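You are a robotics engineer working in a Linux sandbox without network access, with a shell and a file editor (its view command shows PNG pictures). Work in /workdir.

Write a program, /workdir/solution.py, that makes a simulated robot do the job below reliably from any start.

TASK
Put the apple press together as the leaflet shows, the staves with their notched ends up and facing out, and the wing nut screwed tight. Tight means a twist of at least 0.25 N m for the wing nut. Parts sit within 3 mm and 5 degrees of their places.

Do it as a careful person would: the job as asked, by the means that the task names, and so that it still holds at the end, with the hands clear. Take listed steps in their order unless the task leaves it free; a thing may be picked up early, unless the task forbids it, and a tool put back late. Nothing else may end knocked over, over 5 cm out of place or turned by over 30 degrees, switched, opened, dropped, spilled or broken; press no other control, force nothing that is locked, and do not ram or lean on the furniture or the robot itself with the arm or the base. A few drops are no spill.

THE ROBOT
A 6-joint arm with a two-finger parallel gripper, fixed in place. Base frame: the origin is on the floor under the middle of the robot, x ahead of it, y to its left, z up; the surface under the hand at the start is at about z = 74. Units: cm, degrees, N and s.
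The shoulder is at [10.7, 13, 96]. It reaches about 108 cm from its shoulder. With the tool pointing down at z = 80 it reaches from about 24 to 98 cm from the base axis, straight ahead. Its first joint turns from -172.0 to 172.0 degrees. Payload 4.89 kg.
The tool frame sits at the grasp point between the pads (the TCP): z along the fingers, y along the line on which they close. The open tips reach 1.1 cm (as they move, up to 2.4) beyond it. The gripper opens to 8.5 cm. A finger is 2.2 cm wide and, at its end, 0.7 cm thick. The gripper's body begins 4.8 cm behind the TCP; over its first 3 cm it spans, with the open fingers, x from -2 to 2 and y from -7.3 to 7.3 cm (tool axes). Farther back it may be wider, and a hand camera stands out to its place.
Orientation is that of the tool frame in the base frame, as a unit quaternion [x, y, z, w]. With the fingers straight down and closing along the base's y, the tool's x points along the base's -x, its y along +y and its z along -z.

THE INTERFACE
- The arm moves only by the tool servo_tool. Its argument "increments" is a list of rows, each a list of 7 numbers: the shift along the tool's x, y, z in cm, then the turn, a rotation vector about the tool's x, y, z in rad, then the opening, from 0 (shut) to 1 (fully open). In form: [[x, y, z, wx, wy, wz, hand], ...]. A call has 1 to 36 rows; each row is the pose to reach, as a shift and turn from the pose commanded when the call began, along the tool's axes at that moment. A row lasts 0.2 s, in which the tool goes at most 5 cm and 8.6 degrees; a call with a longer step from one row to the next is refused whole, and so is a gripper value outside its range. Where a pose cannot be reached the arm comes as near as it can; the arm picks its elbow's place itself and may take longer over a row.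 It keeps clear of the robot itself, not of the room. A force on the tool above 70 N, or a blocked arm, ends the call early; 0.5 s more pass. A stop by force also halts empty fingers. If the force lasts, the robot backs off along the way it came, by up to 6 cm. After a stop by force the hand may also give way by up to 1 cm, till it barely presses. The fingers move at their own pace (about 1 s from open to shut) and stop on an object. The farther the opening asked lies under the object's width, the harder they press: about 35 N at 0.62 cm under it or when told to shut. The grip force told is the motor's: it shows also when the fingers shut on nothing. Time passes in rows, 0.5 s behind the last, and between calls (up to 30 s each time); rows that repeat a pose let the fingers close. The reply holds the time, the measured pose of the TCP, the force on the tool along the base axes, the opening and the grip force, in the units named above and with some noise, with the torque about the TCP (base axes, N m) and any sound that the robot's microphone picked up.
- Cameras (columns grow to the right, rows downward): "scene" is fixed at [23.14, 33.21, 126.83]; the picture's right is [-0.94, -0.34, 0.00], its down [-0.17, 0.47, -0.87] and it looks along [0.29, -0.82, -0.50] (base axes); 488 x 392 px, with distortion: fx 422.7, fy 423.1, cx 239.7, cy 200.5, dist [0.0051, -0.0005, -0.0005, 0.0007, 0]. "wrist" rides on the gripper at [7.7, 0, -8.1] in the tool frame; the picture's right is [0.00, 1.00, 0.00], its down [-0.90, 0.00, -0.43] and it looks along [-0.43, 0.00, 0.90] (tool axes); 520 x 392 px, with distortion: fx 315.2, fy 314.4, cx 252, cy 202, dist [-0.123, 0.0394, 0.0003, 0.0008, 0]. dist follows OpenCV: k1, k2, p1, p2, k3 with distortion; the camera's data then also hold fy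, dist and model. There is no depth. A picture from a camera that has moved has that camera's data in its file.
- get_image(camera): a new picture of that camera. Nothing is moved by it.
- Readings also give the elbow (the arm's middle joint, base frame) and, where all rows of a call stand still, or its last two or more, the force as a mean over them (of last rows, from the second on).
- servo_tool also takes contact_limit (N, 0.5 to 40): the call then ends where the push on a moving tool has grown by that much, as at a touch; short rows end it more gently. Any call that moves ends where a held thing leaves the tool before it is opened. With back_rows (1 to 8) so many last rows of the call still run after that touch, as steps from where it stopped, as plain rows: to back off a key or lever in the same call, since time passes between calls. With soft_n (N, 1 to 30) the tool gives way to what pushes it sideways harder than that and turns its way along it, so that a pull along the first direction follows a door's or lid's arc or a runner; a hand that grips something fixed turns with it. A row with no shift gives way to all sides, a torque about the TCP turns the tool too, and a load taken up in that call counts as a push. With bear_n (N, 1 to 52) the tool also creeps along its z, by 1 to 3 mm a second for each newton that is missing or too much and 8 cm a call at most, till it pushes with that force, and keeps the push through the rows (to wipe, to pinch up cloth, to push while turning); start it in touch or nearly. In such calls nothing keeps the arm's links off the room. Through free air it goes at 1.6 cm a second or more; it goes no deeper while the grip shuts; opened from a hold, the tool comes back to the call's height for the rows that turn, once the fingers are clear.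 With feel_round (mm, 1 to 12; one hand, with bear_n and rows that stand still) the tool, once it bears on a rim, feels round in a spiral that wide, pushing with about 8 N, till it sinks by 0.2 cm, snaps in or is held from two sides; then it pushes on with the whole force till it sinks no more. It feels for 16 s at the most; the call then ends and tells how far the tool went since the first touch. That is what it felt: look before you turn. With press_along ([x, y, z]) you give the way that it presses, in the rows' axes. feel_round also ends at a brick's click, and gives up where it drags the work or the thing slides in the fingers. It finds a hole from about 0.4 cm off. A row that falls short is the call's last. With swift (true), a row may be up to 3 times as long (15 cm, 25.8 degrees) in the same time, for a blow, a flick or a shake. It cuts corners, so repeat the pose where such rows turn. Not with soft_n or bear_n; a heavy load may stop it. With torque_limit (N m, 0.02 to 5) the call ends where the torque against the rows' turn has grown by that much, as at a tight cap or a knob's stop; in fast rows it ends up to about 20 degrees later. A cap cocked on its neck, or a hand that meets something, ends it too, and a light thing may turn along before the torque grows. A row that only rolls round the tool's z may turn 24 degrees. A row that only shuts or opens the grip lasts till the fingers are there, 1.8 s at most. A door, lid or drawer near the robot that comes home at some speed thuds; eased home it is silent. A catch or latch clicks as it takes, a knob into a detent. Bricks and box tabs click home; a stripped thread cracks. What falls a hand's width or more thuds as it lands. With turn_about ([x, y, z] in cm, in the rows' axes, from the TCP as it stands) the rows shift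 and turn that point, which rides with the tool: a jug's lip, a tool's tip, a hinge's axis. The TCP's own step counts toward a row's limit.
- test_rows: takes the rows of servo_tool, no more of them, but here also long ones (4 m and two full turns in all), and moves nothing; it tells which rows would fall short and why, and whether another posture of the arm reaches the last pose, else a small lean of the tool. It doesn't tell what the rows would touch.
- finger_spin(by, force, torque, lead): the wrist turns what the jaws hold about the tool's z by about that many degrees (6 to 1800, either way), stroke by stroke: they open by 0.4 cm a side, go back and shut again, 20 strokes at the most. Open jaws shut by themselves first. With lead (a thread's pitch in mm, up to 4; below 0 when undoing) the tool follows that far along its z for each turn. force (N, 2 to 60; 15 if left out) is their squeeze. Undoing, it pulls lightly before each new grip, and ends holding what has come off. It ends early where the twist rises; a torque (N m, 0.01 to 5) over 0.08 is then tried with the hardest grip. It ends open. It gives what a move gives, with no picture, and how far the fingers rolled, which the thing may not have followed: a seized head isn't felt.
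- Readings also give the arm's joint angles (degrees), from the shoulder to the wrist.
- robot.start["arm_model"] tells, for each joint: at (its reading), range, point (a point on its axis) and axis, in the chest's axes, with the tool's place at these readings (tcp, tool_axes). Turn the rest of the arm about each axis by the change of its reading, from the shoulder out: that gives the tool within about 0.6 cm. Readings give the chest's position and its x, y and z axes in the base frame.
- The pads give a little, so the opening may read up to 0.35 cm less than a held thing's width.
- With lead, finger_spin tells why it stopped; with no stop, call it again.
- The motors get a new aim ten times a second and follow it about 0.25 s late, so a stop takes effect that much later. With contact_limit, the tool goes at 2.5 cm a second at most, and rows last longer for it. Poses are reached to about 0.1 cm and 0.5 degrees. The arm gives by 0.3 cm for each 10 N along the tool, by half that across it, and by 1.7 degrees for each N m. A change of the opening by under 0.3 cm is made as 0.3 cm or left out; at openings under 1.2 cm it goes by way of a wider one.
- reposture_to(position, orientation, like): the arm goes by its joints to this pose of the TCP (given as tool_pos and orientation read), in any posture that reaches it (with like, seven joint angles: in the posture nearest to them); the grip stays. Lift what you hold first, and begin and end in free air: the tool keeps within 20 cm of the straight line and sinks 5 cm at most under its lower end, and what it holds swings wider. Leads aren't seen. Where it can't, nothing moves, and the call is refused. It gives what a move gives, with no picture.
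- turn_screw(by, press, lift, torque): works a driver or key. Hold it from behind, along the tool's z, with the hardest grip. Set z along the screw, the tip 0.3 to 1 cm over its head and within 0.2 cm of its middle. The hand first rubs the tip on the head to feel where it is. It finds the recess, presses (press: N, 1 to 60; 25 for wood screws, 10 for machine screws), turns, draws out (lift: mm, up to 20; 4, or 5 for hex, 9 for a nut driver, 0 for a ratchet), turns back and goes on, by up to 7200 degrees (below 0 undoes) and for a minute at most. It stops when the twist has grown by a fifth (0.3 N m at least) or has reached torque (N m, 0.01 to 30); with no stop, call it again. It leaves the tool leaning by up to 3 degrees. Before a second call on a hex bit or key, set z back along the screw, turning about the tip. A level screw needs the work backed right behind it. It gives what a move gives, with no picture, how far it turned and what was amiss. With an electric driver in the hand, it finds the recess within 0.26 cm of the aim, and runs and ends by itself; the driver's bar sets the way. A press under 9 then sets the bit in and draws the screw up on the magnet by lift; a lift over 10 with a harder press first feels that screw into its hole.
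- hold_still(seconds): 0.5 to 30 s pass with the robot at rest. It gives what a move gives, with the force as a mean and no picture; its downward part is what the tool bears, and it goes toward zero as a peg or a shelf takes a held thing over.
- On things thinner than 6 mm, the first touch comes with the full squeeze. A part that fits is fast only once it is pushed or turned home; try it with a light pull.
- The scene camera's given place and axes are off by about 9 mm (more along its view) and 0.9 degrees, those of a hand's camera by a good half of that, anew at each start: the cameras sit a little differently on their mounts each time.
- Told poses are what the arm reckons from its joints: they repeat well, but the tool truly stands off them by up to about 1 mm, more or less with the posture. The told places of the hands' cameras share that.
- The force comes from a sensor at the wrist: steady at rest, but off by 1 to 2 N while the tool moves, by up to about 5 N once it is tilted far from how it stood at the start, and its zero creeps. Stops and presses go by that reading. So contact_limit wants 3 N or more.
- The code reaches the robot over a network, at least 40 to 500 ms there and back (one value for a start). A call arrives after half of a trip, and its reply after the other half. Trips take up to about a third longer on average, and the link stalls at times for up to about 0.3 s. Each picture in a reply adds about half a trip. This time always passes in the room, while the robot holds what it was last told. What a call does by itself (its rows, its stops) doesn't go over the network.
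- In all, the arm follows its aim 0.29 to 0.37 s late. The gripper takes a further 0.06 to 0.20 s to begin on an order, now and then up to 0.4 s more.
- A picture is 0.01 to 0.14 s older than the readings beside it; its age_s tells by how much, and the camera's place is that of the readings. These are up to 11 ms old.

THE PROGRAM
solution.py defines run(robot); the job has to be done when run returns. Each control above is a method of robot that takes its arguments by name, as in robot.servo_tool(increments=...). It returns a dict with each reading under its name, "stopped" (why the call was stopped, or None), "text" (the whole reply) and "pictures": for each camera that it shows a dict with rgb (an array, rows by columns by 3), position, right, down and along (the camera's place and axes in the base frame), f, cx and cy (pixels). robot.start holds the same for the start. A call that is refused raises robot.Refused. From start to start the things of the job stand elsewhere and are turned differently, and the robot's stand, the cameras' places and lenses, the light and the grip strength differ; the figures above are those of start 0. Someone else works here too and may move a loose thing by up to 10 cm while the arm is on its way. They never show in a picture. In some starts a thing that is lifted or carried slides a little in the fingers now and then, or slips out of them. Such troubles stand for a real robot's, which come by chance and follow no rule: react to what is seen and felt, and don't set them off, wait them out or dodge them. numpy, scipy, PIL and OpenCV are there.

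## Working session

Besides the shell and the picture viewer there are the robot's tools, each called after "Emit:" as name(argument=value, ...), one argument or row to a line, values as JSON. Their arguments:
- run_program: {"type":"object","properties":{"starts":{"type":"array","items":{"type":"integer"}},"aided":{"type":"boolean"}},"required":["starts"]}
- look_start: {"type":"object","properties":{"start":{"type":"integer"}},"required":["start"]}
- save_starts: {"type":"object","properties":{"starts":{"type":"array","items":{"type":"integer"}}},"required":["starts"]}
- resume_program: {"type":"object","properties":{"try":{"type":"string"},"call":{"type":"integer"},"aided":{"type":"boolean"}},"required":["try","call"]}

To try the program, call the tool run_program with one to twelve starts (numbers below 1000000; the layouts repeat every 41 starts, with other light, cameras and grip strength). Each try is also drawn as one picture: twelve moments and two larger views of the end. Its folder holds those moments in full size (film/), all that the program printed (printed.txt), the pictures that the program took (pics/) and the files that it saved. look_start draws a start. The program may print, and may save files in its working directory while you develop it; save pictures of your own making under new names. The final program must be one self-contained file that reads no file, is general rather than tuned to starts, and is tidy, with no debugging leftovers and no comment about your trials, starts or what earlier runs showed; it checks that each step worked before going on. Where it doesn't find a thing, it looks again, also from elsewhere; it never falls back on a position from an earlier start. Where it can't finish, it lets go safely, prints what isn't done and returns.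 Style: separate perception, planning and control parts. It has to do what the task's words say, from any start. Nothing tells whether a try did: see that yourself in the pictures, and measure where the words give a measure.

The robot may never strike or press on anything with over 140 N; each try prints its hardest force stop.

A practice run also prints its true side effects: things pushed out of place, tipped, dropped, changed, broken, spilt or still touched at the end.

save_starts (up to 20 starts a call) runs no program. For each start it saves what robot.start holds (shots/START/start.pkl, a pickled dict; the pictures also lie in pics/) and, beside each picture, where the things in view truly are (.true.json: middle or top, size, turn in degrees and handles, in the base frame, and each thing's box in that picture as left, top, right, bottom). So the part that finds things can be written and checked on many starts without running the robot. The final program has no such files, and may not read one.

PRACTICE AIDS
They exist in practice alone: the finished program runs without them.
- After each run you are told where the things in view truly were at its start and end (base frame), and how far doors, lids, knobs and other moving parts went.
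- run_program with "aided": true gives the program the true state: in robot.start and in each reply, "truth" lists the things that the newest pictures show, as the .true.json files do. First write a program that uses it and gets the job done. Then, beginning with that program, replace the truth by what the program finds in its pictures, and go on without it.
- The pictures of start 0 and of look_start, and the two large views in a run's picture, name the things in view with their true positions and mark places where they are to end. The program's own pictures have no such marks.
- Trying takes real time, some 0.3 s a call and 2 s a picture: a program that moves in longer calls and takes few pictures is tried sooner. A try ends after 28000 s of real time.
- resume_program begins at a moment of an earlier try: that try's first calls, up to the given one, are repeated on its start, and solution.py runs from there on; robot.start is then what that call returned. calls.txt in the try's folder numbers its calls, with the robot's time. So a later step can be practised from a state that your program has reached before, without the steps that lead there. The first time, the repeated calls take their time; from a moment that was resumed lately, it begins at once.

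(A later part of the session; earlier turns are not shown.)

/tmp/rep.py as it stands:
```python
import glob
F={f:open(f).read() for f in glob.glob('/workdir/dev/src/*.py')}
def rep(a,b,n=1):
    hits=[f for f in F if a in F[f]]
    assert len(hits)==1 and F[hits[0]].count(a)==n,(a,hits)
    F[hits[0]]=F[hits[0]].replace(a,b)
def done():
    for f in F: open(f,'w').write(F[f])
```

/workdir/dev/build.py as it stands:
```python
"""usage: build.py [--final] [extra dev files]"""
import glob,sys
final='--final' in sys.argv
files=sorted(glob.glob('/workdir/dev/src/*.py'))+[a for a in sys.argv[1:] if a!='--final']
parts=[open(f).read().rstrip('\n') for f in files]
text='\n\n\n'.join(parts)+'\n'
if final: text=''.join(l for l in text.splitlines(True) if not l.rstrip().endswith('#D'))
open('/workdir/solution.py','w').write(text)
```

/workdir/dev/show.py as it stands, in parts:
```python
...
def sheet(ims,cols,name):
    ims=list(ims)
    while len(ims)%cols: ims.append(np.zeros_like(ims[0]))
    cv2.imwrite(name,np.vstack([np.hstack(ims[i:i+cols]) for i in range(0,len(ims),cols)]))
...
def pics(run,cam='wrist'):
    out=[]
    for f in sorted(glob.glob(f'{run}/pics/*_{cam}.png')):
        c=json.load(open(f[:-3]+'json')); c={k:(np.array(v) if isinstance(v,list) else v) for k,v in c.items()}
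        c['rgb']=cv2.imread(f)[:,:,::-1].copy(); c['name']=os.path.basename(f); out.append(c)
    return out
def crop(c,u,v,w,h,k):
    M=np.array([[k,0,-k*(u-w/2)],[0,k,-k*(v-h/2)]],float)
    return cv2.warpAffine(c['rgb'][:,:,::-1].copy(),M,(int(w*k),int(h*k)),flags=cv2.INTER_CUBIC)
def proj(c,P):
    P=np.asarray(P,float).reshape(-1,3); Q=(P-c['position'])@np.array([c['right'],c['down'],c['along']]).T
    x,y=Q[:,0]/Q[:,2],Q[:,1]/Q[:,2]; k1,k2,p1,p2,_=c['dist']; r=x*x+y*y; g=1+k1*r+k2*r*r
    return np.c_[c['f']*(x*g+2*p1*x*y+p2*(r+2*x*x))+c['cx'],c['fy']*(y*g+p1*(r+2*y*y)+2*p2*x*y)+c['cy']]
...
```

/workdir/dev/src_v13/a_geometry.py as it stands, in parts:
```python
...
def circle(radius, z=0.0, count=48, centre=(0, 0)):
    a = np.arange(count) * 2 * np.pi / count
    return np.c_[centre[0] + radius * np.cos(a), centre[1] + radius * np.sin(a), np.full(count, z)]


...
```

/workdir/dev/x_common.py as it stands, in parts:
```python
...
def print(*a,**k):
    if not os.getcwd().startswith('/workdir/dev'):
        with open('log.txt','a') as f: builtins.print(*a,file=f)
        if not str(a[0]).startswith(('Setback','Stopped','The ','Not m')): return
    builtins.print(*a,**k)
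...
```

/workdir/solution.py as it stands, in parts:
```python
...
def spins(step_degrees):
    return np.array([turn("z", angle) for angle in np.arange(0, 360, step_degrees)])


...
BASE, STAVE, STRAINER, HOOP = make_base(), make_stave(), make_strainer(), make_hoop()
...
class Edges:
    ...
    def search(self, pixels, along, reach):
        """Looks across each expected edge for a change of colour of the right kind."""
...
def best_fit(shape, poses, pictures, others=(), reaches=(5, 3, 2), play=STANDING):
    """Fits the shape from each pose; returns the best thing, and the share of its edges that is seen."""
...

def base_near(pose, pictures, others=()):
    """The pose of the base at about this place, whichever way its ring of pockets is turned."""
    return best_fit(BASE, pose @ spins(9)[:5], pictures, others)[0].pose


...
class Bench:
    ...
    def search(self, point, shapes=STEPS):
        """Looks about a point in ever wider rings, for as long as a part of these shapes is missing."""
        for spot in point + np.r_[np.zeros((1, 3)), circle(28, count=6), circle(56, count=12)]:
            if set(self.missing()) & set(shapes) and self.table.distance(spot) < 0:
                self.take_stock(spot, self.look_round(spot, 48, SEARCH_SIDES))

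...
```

Emit:
run_program(
  starts=[500022,500024,500025,500026,500027,500028,500029,500030],
)

```text
start 500022: the program ran to its end; ended at 775 s after 427 calls; force stops 0; side effects: none; picture: runs/091_start500022/film.png
truly, at the start (base frame, cm): press base middle [63.2, -13.8, 84.0], turned -87.0 degrees; oak stave middle [87.5, 5.4, 79.5], turned -36.0 degrees; oak stave middle [62.3, 14.4, 79.5], turned -2.0 degrees; oak stave middle [85.6, 22.2, 79.5], turned -2.0 degrees; oak stave middle [90.1, 29.4, 79.5], turned 169.0 degrees; oak stave middle [69.9, 26.5, 79.5], turned 3.0 degrees; oak stave middle [93.3, 10.9, 79.5], turned 21.0 degrees; oak stave middle [64.3, 21.2, 79.5], turned 98.0 degrees; oak stave middle [79.5, -6.7, 79.5], turned -63.0 degrees; steel strainer middle [84.4, -29.6, 75.2], turned -92.0 degrees; iron hoop middle [58.7, -50.2, 74.9], turned -114.0 degrees; beech follower middle [85.3, -47.9, 78.6], turned -21.0 degrees; pressing block middle [56.3, 7.5, 75.2], turned -154.0 degrees; brass collar middle [59.4, 28.1, 74.6], turned -179.0 degrees; wing nut middle [67.0, 3.0, 75.2], turned 85.0 degrees; stave holder middle [76.0, 12.0, 75.3], turned -90.0 degrees
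truly, at the end (base frame, cm): press base middle [63.2, -13.8, 84.0], turned -87.0 degrees; oak stave middle [64.7, -19.8, 82.5], turned 3.0 degrees; oak stave middle [68.9, -17.7, 82.5], turned 48.0 degrees; oak stave middle [58.3, -14.1, 82.5], turned -87.0 degrees; oak stave middle [68.4, -9.2, 82.5], turned 138.0 degrees; oak stave middle [70.4, -13.3, 82.5], turned 94.0 degrees; oak stave middle [63.9, -7.6, 82.5], turned -177.0 degrees; oak stave middle [59.8, -9.7, 82.5], turned -132.0 degrees; oak stave middle [60.3, -18.3, 82.5], turned -41.0 degrees; steel strainer middle [64.3, -13.6, 78.2], turned -41.0 degrees; iron hoop middle [64.2, -13.7, 86.5], turned 93.0 degrees; beech follower middle [64.3, -13.7, 84.0], turned -63.0 degrees; pressing block middle [64.2, -13.7, 89.8], turned 94.0 degrees; brass collar middle [64.3, -13.8, 91.6], turned 90.0 degrees; wing nut middle [64.3, -13.7, 93.9], turned -154.0 degrees
The press is put together; its wing nut is tight at 0.57 N m.

start 500024: the program ran to its end; ended at 1334 s after 671 calls; force stops 0; side effects: none; picture: runs/091_start500024/film.png
truly, at the start (base frame, cm): press base middle [38.7, -45.3, 84.0], turned -60.0 degrees; oak stave middle [65.3, -15.6, 79.5], turned -133.0 degrees; oak stave middle [47.2, -30.5, 79.5], turned -148.0 degrees; oak stave middle [55.4, -37.5, 79.5], turned 35.0 degrees; oak stave middle [51.2, -25.9, 79.5], turned -21.0 degrees; oak stave middle [87.0, -46.1, 79.5], turned 178.0 degrees; oak stave middle [83.0, -14.7, 79.5], turned -111.0 degrees; oak stave middle [62.9, -5.0, 79.5], turned -74.0 degrees; oak stave middle [53.5, -32.7, 79.5], turned -166.0 degrees; steel strainer middle [44.8, -67.6, 75.2], turned 70.0 degrees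; iron hoop middle [14.7, -62.4, 74.9], turned 18.0 degrees; beech follower middle [24.7, -78.0, 78.6], turned -133.0 degrees; pressing block middle [57.9, -18.4, 75.2], turned -33.0 degrees; brass collar middle [91.9, -27.3, 74.6], turned 74.0 degrees; wing nut middle [71.6, -11.7, 75.2], turned -68.0 degrees; stave holder middle [69.3, -31.1, 75.3], turned -135.0 degrees
truly, at the end (base frame, cm): press base middle [38.7, -45.3, 84.0], turned -60.0 degrees; oak stave middle [41.3, -38.8, 82.5], turned 165.0 degrees; oak stave middle [33.8, -43.1, 82.5], turned -105.0 degrees; oak stave middle [36.7, -39.4, 82.5], turned -150.0 degrees; oak stave middle [34.5, -47.7, 82.5], turned -59.0 degrees; oak stave middle [42.8, -49.9, 82.5], turned 30.0 degrees; oak stave middle [38.2, -50.5, 82.5], turned -15.0 degrees; oak stave middle [45.6, -46.2, 82.5], turned 75.0 degrees; oak stave middle [45.0, -41.6, 82.5], turned 121.0 degrees; iron hoop middle [39.7, -44.6, 86.5], turned -60.0 degrees; beech follower middle [39.7, -44.7, 84.0], turned -124.0 degrees; pressing block middle [39.7, -44.6, 89.8], turned -60.0 degrees; brass collar middle [39.8, -44.7, 91.6], turned -2.0 degrees; wing nut middle [39.7, -44.7, 93.9], turned 167.0 degrees
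Setback: the strainer slipped out of the fingers
Setback: the stave slipped out of the fingers
Setback: the stave slipped out of the fingers
The press is put together; its wing nut is tight at 0.45 N m.

start 500025: the program ran to its end; ended at 1066 s after 565 calls; force stops 0; side effects: none; picture: runs/091_start500025/film.png
truly, at the start (base frame, cm): press base middle [68.1, -8.7, 84.0], turned 44.0 degrees; oak stave middle [47.5, 39.7, 79.5], turned -162.0 degrees; oak stave middle [61.5, 49.4, 79.5], turned 24.0 degrees; oak stave middle [39.5, 35.6, 79.5], turned 170.0 degrees; oak stave middle [74.0, 21.7, 79.5], turned 65.0 degrees; oak stave middle [60.7, 42.1, 79.5], turned -68.0 degrees; oak stave middle [52.2, 36.9, 79.5], turned 49.0 degrees; oak stave middle [48.8, 8.4, 79.5], turned -105.0 degrees; oak stave middle [42.8, 26.6, 79.5], turned -24.0 degrees; steel strainer middle [86.1, 4.9, 75.2], turned -34.0 degrees; iron hoop middle [91.1, -28.8, 74.9], turned -52.0 degrees; beech follower middle [96.9, -9.4, 78.6], turned 96.0 degrees; pressing block middle [44.5, 19.1, 75.2], turned 39.0 degrees; brass collar middle [57.5, 9.3, 74.6], turned -70.0 degrees; wing nut middle [53.2, -0.2, 75.2], turned -40.0 degrees; stave holder middle [59.2, 27.8, 75.3], turned -44.0 degrees
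truly, at the end (base frame, cm): press base middle [68.1, -8.7, 84.0], turned 44.0 degrees; oak stave middle [61.2, -7.8, 82.5], turned -91.0 degrees; oak stave middle [67.3, -1.8, 82.5], turned 179.0 degrees; oak stave middle [63.0, -12.1, 82.5], turned -46.0 degrees; oak stave middle [63.1, -3.5, 82.5], turned -136.0 degrees; oak stave middle [67.2, -14.0, 82.5], turned -1.0 degrees; oak stave middle [71.5, -12.2, 82.5], turned 44.0 degrees; oak stave middle [73.4, -8.0, 82.5], turned 89.0 degrees; oak stave middle [71.6, -3.6, 82.5], turned 134.0 degrees; iron hoop middle [67.3, -7.9, 86.5], turned -136.0 degrees; beech follower middle [67.3, -7.9, 84.0], turned 126.0 degrees; pressing block middle [67.3, -8.0, 89.8], turned 45.0 degrees; brass collar middle [67.3, -7.9, 91.6], turned -29.0 degrees; wing nut middle [67.3, -7.9, 93.9], turned 27.0 degrees
Setback: the stave slipped out of the fingers
Setback: the wing nut slipped out of the fingers
The press is put together; its wing nut is tight at 0.51 N m.

start 500026: the program ran to its end; ended at 849 s after 433 calls; force stops 0; side effects: none; picture: runs/091_start500026/film.png
truly, at the start (base frame, cm): press base middle [43.8, -40.1, 84.0], turned 5.0 degrees; oak stave middle [47.3, -6.0, 79.5], turned 70.0 degrees; oak stave middle [78.1, -17.1, 79.5], turned 161.0 degrees; oak stave middle [37.3, 1.4, 79.5], turned 56.0 degrees; oak stave middle [67.5, -17.3, 79.5], turned 61.0 degrees; oak stave middle [49.7, 4.0, 79.5], turned 67.0 degrees; oak stave middle [55.5, 5.4, 79.5], turned 88.0 degrees; oak stave middle [66.3, -36.7, 79.5], turned -57.0 degrees; oak stave middle [59.8, -36.9, 79.5], turned 144.0 degrees; steel strainer middle [62.5, -48.4, 75.2], turned -92.0 degrees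; iron hoop middle [42.0, -66.0, 74.9], turned -10.0 degrees; beech follower middle [64.5, -81.4, 78.6], turned -169.0 degrees; pressing block middle [46.2, -18.2, 75.2], turned 112.0 degrees; brass collar middle [35.0, -22.5, 74.6], turned 4.0 degrees; wing nut middle [36.4, -13.2, 75.2], turned -17.0 degrees; stave holder middle [56.0, -13.0, 75.3], turned -90.0 degrees
truly, at the end (base frame, cm): press base middle [43.8, -40.1, 84.0], turned 5.0 degrees; oak stave middle [47.6, -34.3, 82.5], turned 140.0 degrees; oak stave middle [48.3, -42.9, 82.5], turned 51.0 degrees; oak stave middle [39.8, -43.6, 82.5], turned -39.0 degrees; oak stave middle [39.0, -35.1, 82.5], turned -130.0 degrees; oak stave middle [44.2, -45.0, 82.5], turned 5.0 degrees; oak stave middle [37.6, -39.5, 82.5], turned -85.0 degrees; oak stave middle [43.2, -32.9, 82.5], turned -175.0 degrees; oak stave middle [49.7, -38.4, 82.5], turned 95.0 degrees; iron hoop middle [43.7, -38.9, 86.5], turned -175.0 degrees; beech follower middle [43.7, -39.0, 84.0], turned -90.0 degrees; pressing block middle [43.8, -38.9, 89.8], turned -174.0 degrees; brass collar middle [43.7, -39.0, 91.6], turned -178.0 degrees; wing nut middle [43.7, -39.0, 93.9], turned 170.0 degrees
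The press is put together; its wing nut is tight at 0.52 N m.

start 500027: the program ran to its end; ended at 1215 s after 673 calls; force stops 0; side effects: none; picture: runs/091_start500027/film.png
truly, at the start (base frame, cm): press base middle [64.7, 2.3, 84.0], turned -45.0 degrees; oak stave middle [28.4, 10.3, 79.5], turned -21.0 degrees; oak stave middle [37.7, 21.8, 79.5], turned -75.0 degrees; oak stave middle [43.2, 10.4, 79.5], turned 136.0 degrees; oak stave middle [30.3, 25.1, 79.5], turned -64.0 degrees; oak stave middle [62.3, 17.9, 79.5], turned 58.0 degrees; oak stave middle [73.9, 15.5, 79.5], turned 140.0 degrees; oak stave middle [36.7, 12.3, 79.5], turned -48.0 degrees; oak stave middle [47.5, 7.7, 79.5], turned 47.0 degrees; steel strainer middle [85.5, -5.4, 75.2], turned -170.0 degrees; iron hoop middle [84.8, -33.8, 74.9], turned 127.0 degrees; beech follower middle [72.8, -17.5, 78.6], turned -23.0 degrees; pressing block middle [48.0, -7.2, 75.2], turned -71.0 degrees; brass collar middle [54.4, 34.2, 74.6], turned 105.0 degrees; wing nut middle [40.5, 5.7, 75.2], turned -23.0 degrees; stave holder middle [48.8, 23.4, 75.3], turned -45.0 degrees
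truly, at the end (base frame, cm): press base middle [64.7, 2.3, 84.0], turned -45.0 degrees; oak stave middle [65.5, -3.0, 82.5], turned 0.0 degrees; oak stave middle [61.2, -1.2, 82.5], turned -45.0 degrees; oak stave middle [71.5, 3.1, 82.5], turned 90.0 degrees; oak stave middle [69.8, -1.2, 82.5], turned 45.0 degrees; oak stave middle [61.2, 7.3, 82.5], turned -135.0 degrees; oak stave middle [69.8, 7.4, 82.5], turned 135.0 degrees; oak stave middle [59.4, 3.1, 82.5], turned -90.0 degrees; oak stave middle [65.5, 9.1, 82.5], turned 180.0 degrees; iron hoop middle [65.5, 3.0, 86.5], turned -45.0 degrees; beech follower middle [65.5, 3.1, 84.0], turned 19.0 degrees; pressing block middle [65.5, 3.0, 89.8], turned 135.0 degrees; brass collar middle [65.5, 3.0, 91.6], turned -34.0 degrees; wing nut middle [65.5, 3.1, 93.9], turned 40.0 degrees
Setback: the stave would not go into its place
Setback: the follower is not where it was
Setback: the collar slipped out of the fingers
Setback: the wing nut slipped out of the fingers
The press is put together; its wing nut is tight at 0.50 N m.

start 500028: the program ran to its end; ended at 954 s after 513 calls; force stops 0; side effects: none; picture: runs/091_start500028/film.png
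truly, at the start (base frame, cm): press base middle [63.2, 9.9, 84.0], turned -111.0 degrees; oak stave middle [57.6, 29.0, 79.5], turned -85.0 degrees; oak stave middle [67.2, 52.1, 79.5], turned 12.0 degrees; oak stave middle [38.2, 56.3, 79.5], turned -68.0 degrees; oak stave middle [47.4, 39.3, 79.5], turned -103.0 degrees; oak stave middle [69.5, 27.9, 79.5], turned 61.0 degrees; oak stave middle [79.0, 42.9, 79.5], turned -89.0 degrees; oak stave middle [69.1, 38.1, 79.5], turned 43.0 degrees; oak stave middle [63.2, 65.7, 79.5], turned -56.0 degrees; steel strainer middle [99.6, 11.4, 75.2], turned 26.0 degrees; iron hoop middle [90.3, -10.3, 74.9], turned 116.0 degrees; beech follower middle [81.8, 27.9, 78.6], turned 145.0 degrees; pressing block middle [35.9, 31.8, 75.2], turned 165.0 degrees; brass collar middle [27.8, 49.3, 74.6], turned 143.0 degrees; wing nut middle [36.3, 45.5, 75.2], turned 154.0 degrees
truly, at the end (base frame, cm): press base middle [63.2, 9.9, 84.0], turned -111.0 degrees; oak stave middle [58.8, 7.0, 82.5], turned -66.0 degrees; oak stave middle [62.1, 3.8, 82.5], turned -21.0 degrees; oak stave middle [70.0, 7.3, 82.5], turned 69.0 degrees; oak stave middle [66.5, 15.1, 82.5], turned 159.0 degrees; oak stave middle [69.9, 11.9, 82.5], turned 114.0 degrees; oak stave middle [61.8, 15.0, 82.5], turned -156.0 degrees; oak stave middle [58.7, 11.7, 82.5], turned -111.0 degrees; oak stave middle [66.8, 3.9, 82.5], turned 24.0 degrees; steel strainer middle [64.4, 9.4, 78.2], turned 144.0 degrees; iron hoop middle [64.3, 9.5, 86.5], turned -112.0 degrees; beech follower middle [64.3, 9.4, 84.0], turned -166.0 degrees; pressing block middle [64.4, 9.4, 89.8], turned -111.0 degrees; brass collar middle [64.4, 9.4, 91.6], turned 81.0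 degrees; wing nut middle [64.3, 9.5, 93.9], turned -135.0 degrees
Setback: the stave slipped out of the fingers
Setback: the stave has swung in the fingers
The press is put together; its wing nut is tight at 0.50 N m.

start 500029: the program ran to its end; ended at 957 s after 454 calls; force stops 0; side effects: none; picture: runs/091_start500029/film.png
truly, at the start (base frame, cm): press base middle [60.3, -30.0, 84.0], turned -90.0 degrees; oak stave middle [46.2, -0.6, 79.5], turned -72.0 degrees; oak stave middle [74.4, -4.3, 79.5], turned -47.0 degrees; oak stave middle [78.6, 8.3, 79.5], turned -72.0 degrees; oak stave middle [49.5, 12.5, 79.5], turned 117.0 degrees; oak stave middle [60.6, -17.3, 79.5], turned 158.0 degrees; oak stave middle [44.5, -18.6, 79.5], turned -147.0 degrees; oak stave middle [74.8, -26.3, 79.5], turned 38.0 degrees; oak stave middle [44.9, -7.7, 79.5], turned -129.0 degrees; steel strainer middle [64.5, -48.7, 75.2], turned -172.0 degrees; iron hoop middle [49.5, -57.9, 74.9], turned 82.0 degrees; beech follower middle [76.3, -69.0, 78.6], turned 55.0 degrees; pressing block middle [51.6, -10.0, 75.2], turned 81.0 degrees; brass collar middle [45.4, -35.8, 74.6], turned 82.0 degrees; wing nut middle [79.1, -11.9, 75.2], turned 69.0 degrees; stave holder middle [66.0, -3.0, 75.3], turned -90.0 degrees
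truly, at the end (base frame, cm): press base middle [60.4, -30.0, 84.0], turned -90.0 degrees; oak stave middle [57.2, -25.7, 82.5], turned -135.0 degrees; oak stave middle [55.4, -30.0, 82.5], turned -90.0 degrees; oak stave middle [65.8, -34.3, 82.5], turned 45.0 degrees; oak stave middle [57.2, -34.3, 82.5], turned -45.0 degrees; oak stave middle [61.5, -23.9, 82.5], turned -180.0 degrees; oak stave middle [67.6, -30.0, 82.5], turned 90.0 degrees; oak stave middle [61.5, -36.1, 82.5], turned 0.0 degrees; steel strainer middle [61.5, -30.0, 78.2], turned -180.0 degrees; iron hoop middle [61.5, -30.1, 86.5], turned -90.0 degrees; beech follower middle [61.6, -30.0, 84.0], turned 97.0 degrees; pressing block middle [61.5, -30.1, 89.8], turned 90.0 degrees; brass collar middle [61.5, -30.1, 91.6], turned 146.0 degrees; wing nut middle [61.5, -30.0, 93.9], turned 6.0 degrees
The press is put together; its wing nut is tight at 0.43 N m.

start 500030: the program ran to its end; ended at 1071 s after 565 calls; force stops 0; side effects: none; picture: runs/091_start500030/film.png
truly, at the start (base frame, cm): press base middle [65.0, 18.6, 84.0], turned -48.0 degrees; oak stave middle [65.6, 43.2, 79.5], turned 36.0 degrees; oak stave middle [31.5, 44.4, 79.5], turned 9.0 degrees; oak stave middle [53.7, 2.8, 79.5], turned -50.0 degrees; oak stave middle [47.1, 13.8, 79.5], turned 120.0 degrees; oak stave middle [59.3, 46.6, 79.5], turned 64.0 degrees; oak stave middle [56.6, 54.9, 79.5], turned -124.0 degrees; oak stave middle [45.3, 29.4, 79.5], turned 120.0 degrees; oak stave middle [93.6, 14.8, 79.5], turned 17.0 degrees; steel strainer middle [84.6, 8.7, 75.2], turned -52.0 degrees; iron hoop middle [74.1, -6.9, 74.9], turned -67.0 degrees; beech follower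 middle [105.4, 12.3, 78.6], turned 37.0 degrees; pressing block middle [72.6, 36.0, 75.2], turned -3.0 degrees; brass collar middle [40.6, 39.2, 74.6], turned 107.0 degrees; wing nut middle [40.3, 19.5, 75.2], turned -177.0 degrees; stave holder middle [52.3, 41.0, 75.3], turned -45.0 degrees
truly, at the end (base frame, cm): press base middle [65.0, 18.6, 84.0], turned -48.0 degrees; oak stave middle [59.8, 19.8, 82.5], turned -93.0 degrees; oak stave middle [71.9, 19.0, 82.5], turned 87.0 degrees; oak stave middle [66.2, 25.4, 82.5], turned 177.0 degrees; oak stave middle [70.4, 23.4, 82.5], turned 132.0 degrees; oak stave middle [65.4, 13.3, 82.5], turned -4.0 degrees; oak stave middle [61.8, 23.9, 82.5], turned -139.0 degrees; oak stave middle [69.9, 14.8, 82.5], turned 42.0 degrees; oak stave middle [61.3, 15.3, 82.5], turned -49.0 degrees; steel strainer middle [65.8, 19.5, 78.2], turned -93.0 degrees; iron hoop middle [65.9, 19.4, 86.5], turned 131.0 degrees; beech follower middle [65.8, 19.4, 84.0], turned 36.0 degrees; pressing block middle [65.9, 19.5, 89.8], turned -48.0 degrees; brass collar middle [65.9, 19.4, 91.6], turned 172.0 degrees; wing nut middle [65.8, 19.4, 93.9], turned -123.0 degrees
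Setback: the block is not where it was
Setback: the wing nut slipped out of the fingers
The press is put together; its wing nut is tight at 0.45 N m.
```

```bash
cd /workdir; python3 - <<'EOF'
import sys; sys.path.insert(0,'dev')
from show import *
P=pics('runs/091_start500029')
ims=[]
for c in P:
    u=proj(c,[65.8,-25.7,86])[0]; d=np.linalg.norm(c['position']-[65.8,-25.7,86])
    if 60<u[0]<460 and 60<u[1]<330: ims.append((c,u,d))
out=[]
for c,u,d in ims[-8:]:
    m=proj(c,[61.5,-30,86])[0]; k=2*d/35
    im=crop(c,m[0],m[1],360/k,360/k,k); im=cv2.resize(im,(360,360))
    q=((u-m)*k+180).astype(int); cv2.circle(im,tuple(q.tolist()),10,(255,255,0),1); cv2.putText(im,c['name'],(5,15),0,.5,(255,255,255),1); out.append(im)
sheet(out,4,'/tmp/s29.png')
EOF
awk '{print $1,$2,$4}' runs/091_start500027/calls.txt | awk '$3=="get_image"{printf "%s:%s ",$1,$2}'
```

```text
4:3.2 7:5.8 10:8.5 13:11.3 16:14.0 19:16.7 22:19.3 25:22.0 28:24.5 31:32.8 34:37.3 37:41.8 40:76.6 42:79.7 49:92.1 57:108.8 61:125.5 63:128.6 70:143.9 72:146.1 84:158.3 86:160.5 118:196.1 120:198.2 174:264.0 178:270.2 182:277.2 186:283.6 193:300.0 202:325.2 204:328.4 210:336.7 212:338.9 221:350.7 224:361.4 226:364.6 233:379.3 235:381.4 242:391.4 245:401.2 247:404.2 255:421.0 257:423.2 267:436.4 271:449.3 273:452.2 279:462.6 281:464.8 288:474.8 292:487.3 294:490.2 301:502.3 303:504.5 312:516.8 317:531.2 319:534.4 326:549.9 328:552.1 335:562.0 339:571.9 341:575.1 348:587.5 350:589.6 358:600.8 362:622.0 364:624.9 372:642.2 382:658.9 384:661.9 391:674.0 393:676.1 400:685.8 404:694.6 406:698.5 414:718.0 421:730.7 424:736.9 428:741.4 432:747.6 435:751.3 439:757.8 442:770.9 444:773.8 450:782.8 461:801.6 465:811.6 467:814.6 474:830.3 482:842.9 485:848.3 487:851.3 495:863.1 499:869.4 502:873.1 506:879.5 510:891.3 512:894.2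 520:910.1 531:924.6 534:933.2 536:936.0 546:953.8 550:960.0 553:963.7 557:970.1 560:982.2 564:988.4 567:992.1 571:998.7 574:1022.3 576:1025.4 584:1041.5 592:1054.6 596:1060.8 599:1070.8 601:1073.7 609:1087.8 669:1209.0 673:1215.2 
```

View /tmp/s29.png

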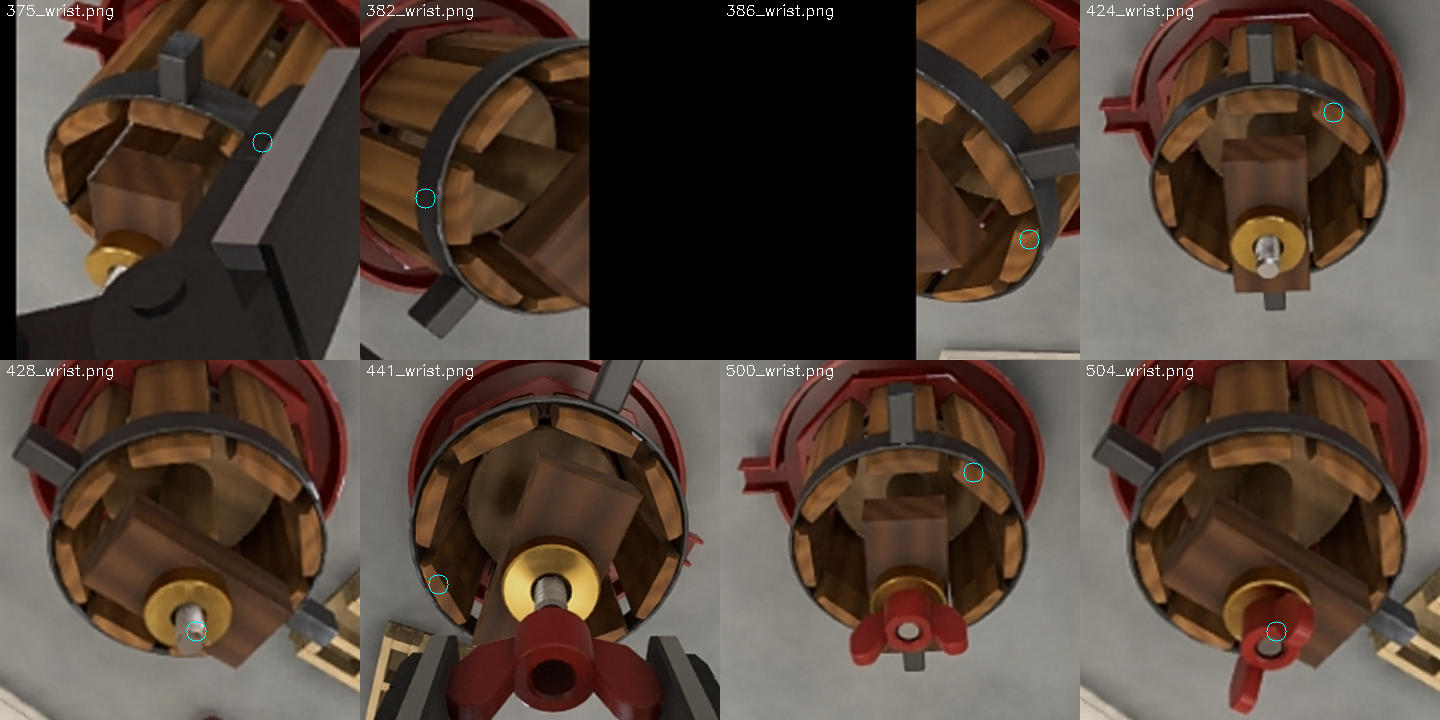

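View /workdir/runs/091_start500027/film.png

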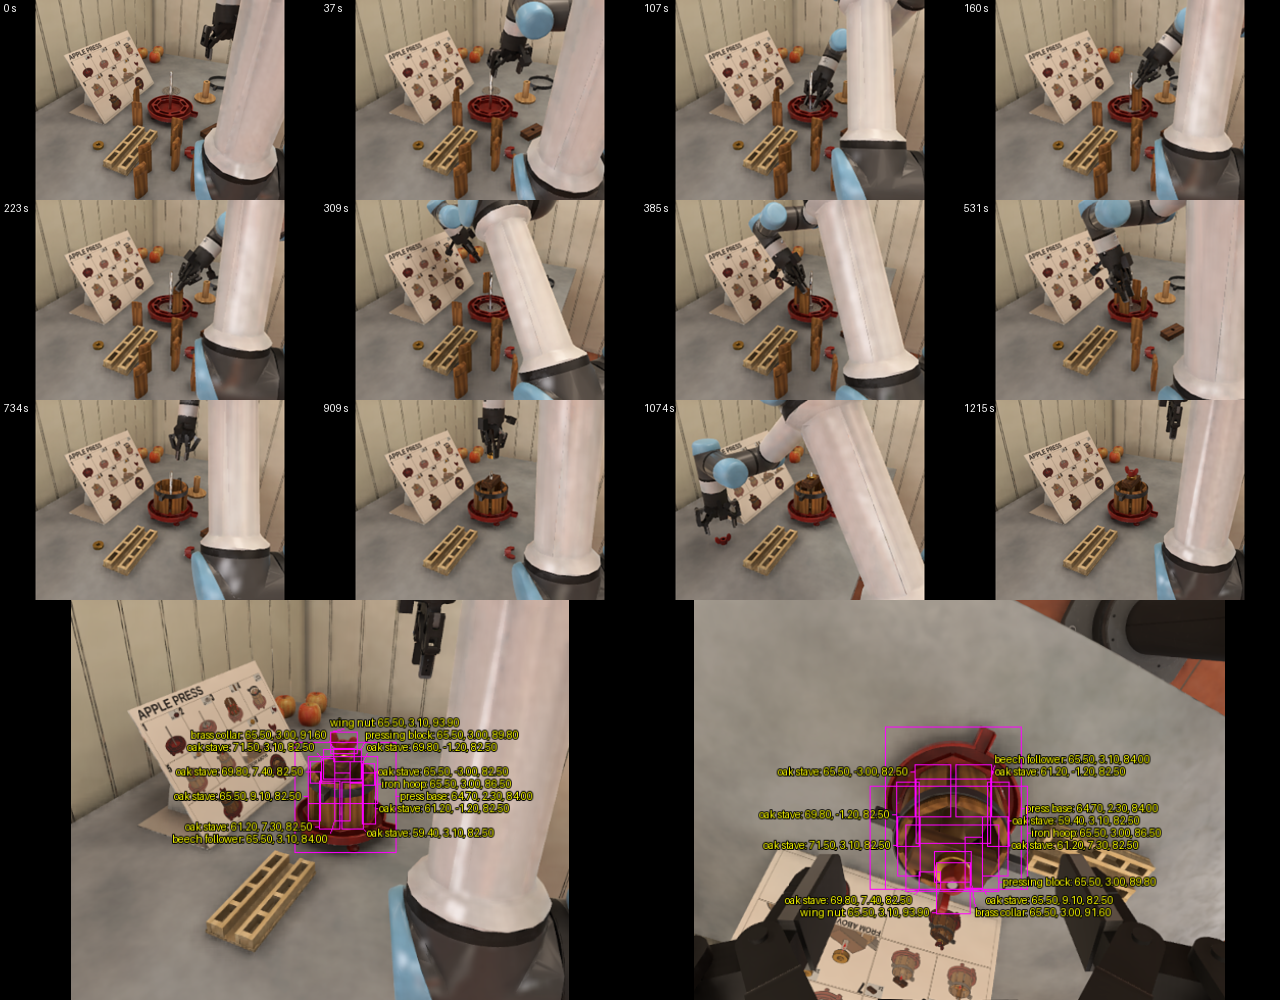

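```bash
cd /workdir; python3 - <<'EOF'
import sys; sys.path.insert(0,'dev')
from show import *
P=pics('runs/091_start500027')
out=[]
for c in P[19:28]:
    im=c['rgb'][:,:,::-1].copy(); cv2.putText(im,c['name'],(5,15),0,.5,(255,255,0),1); out.append(im)
sheet(out,3,'/tmp/s27.png')
EOF
```

```text
(no output)
```

View /tmp/s27.png

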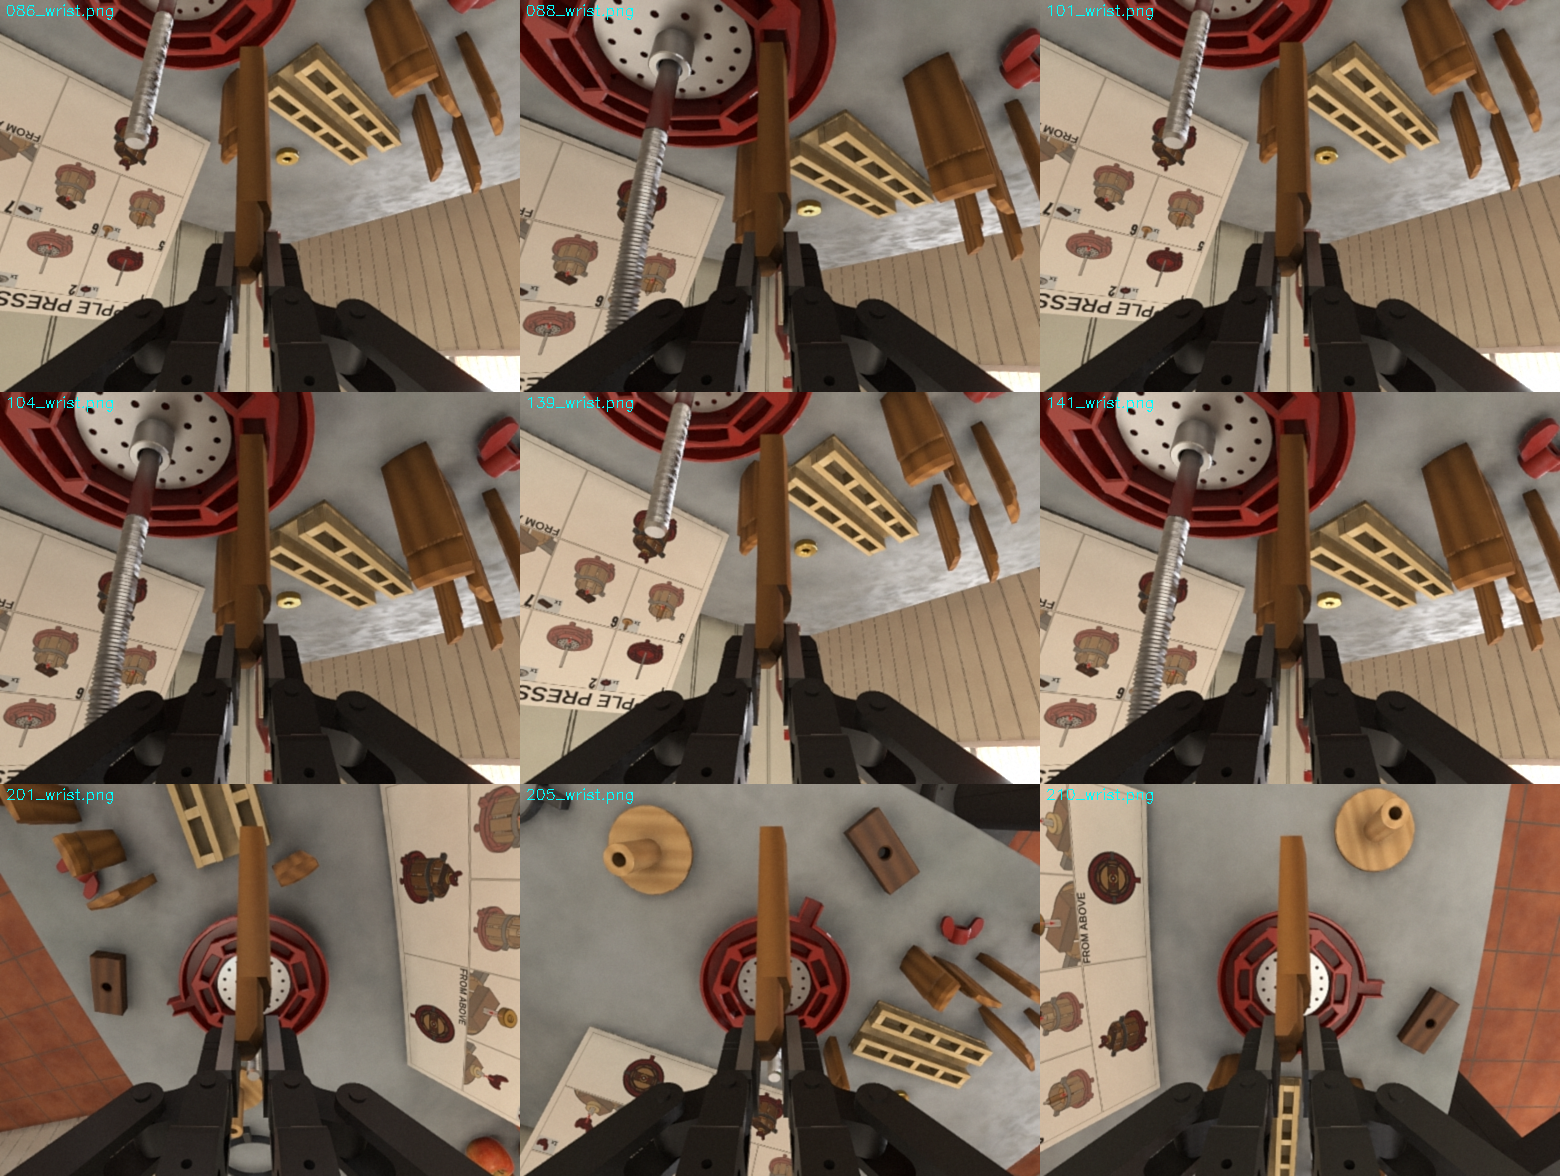

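```bash
cd /workdir/dev; python3 - <<'EOF'
exec(open('/tmp/rep.py').read())
rep('def base_near(pose, pictures, others=()):','def base_near(pose, pictures):')
rep('return best_fit(BASE, pose @ spins(9)[:5], pictures, others)[0].pose','return best_fit(BASE, pose @ spins(9)[:5], pictures)[0].pose')
done()
EOF
python3 build.py --final; cd ..; python3 - <<'EOF'
import ast,re,collections,builtins
s=open('solution.py').read(); t=ast.parse(s)
words=collections.Counter(re.findall(r'[A-Za-z_]\w*',s))
names=[n.name for n in ast.walk(t) if isinstance(n,(ast.FunctionDef,ast.ClassDef))]+[n.id for n in ast.walk(t) if isinstance(n,ast.Name) and isinstance(n.ctx,ast.Store)]
print('used once:',sorted({n for n in names if words[n]==1}))
for f in ast.walk(t):
    if isinstance(f,ast.FunctionDef):
        used={n.id for n in ast.walk(f) if isinstance(n,ast.Name)}
        for a in f.args.args:
            if a.arg not in used and a.arg!='self': print('unused arg',f.name,a.arg)
g={}; exec(s,g)
defined=set(names)|set(g)|set(dir(builtins))|{a.arg for n in ast.walk(t) if isinstance(n,ast.arguments) for a in n.args+n.kwonlyargs+[x for x in (n.vararg,n.kwarg) if x]}|{n.name for n in ast.walk(t) if isinstance(n,ast.ExceptHandler)}
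print('undefined:',{n.id for n in ast.walk(t) if isinstance(n,ast.Name)}-defined)
print([l.strip() for l in s.splitlines() if re.search(r'truth|trial|start \d|earlier|pickle|open\(',l)])
EOF
diff dev/final_7.py solution.py
```

```text
used once: []
undefined: set()
['"""Poses of any tilt that have much worth, found by trial from the cells where the promise is greatest."""']
831c831
< def base_near(pose, pictures, others=()):
---
> def base_near(pose, pictures):
833c833
<     return best_fit(BASE, pose @ spins(9)[:5], pictures, others)[0].pose
---
>     return best_fit(BASE, pose @ spins(9)[:5], pictures)[0].pose
```

```bash
cd /workdir; cp solution.py dev/final_8.py; rm -rf dev/src_v13; cp -r dev/src dev/src_v13
```

```text
(no output)
```

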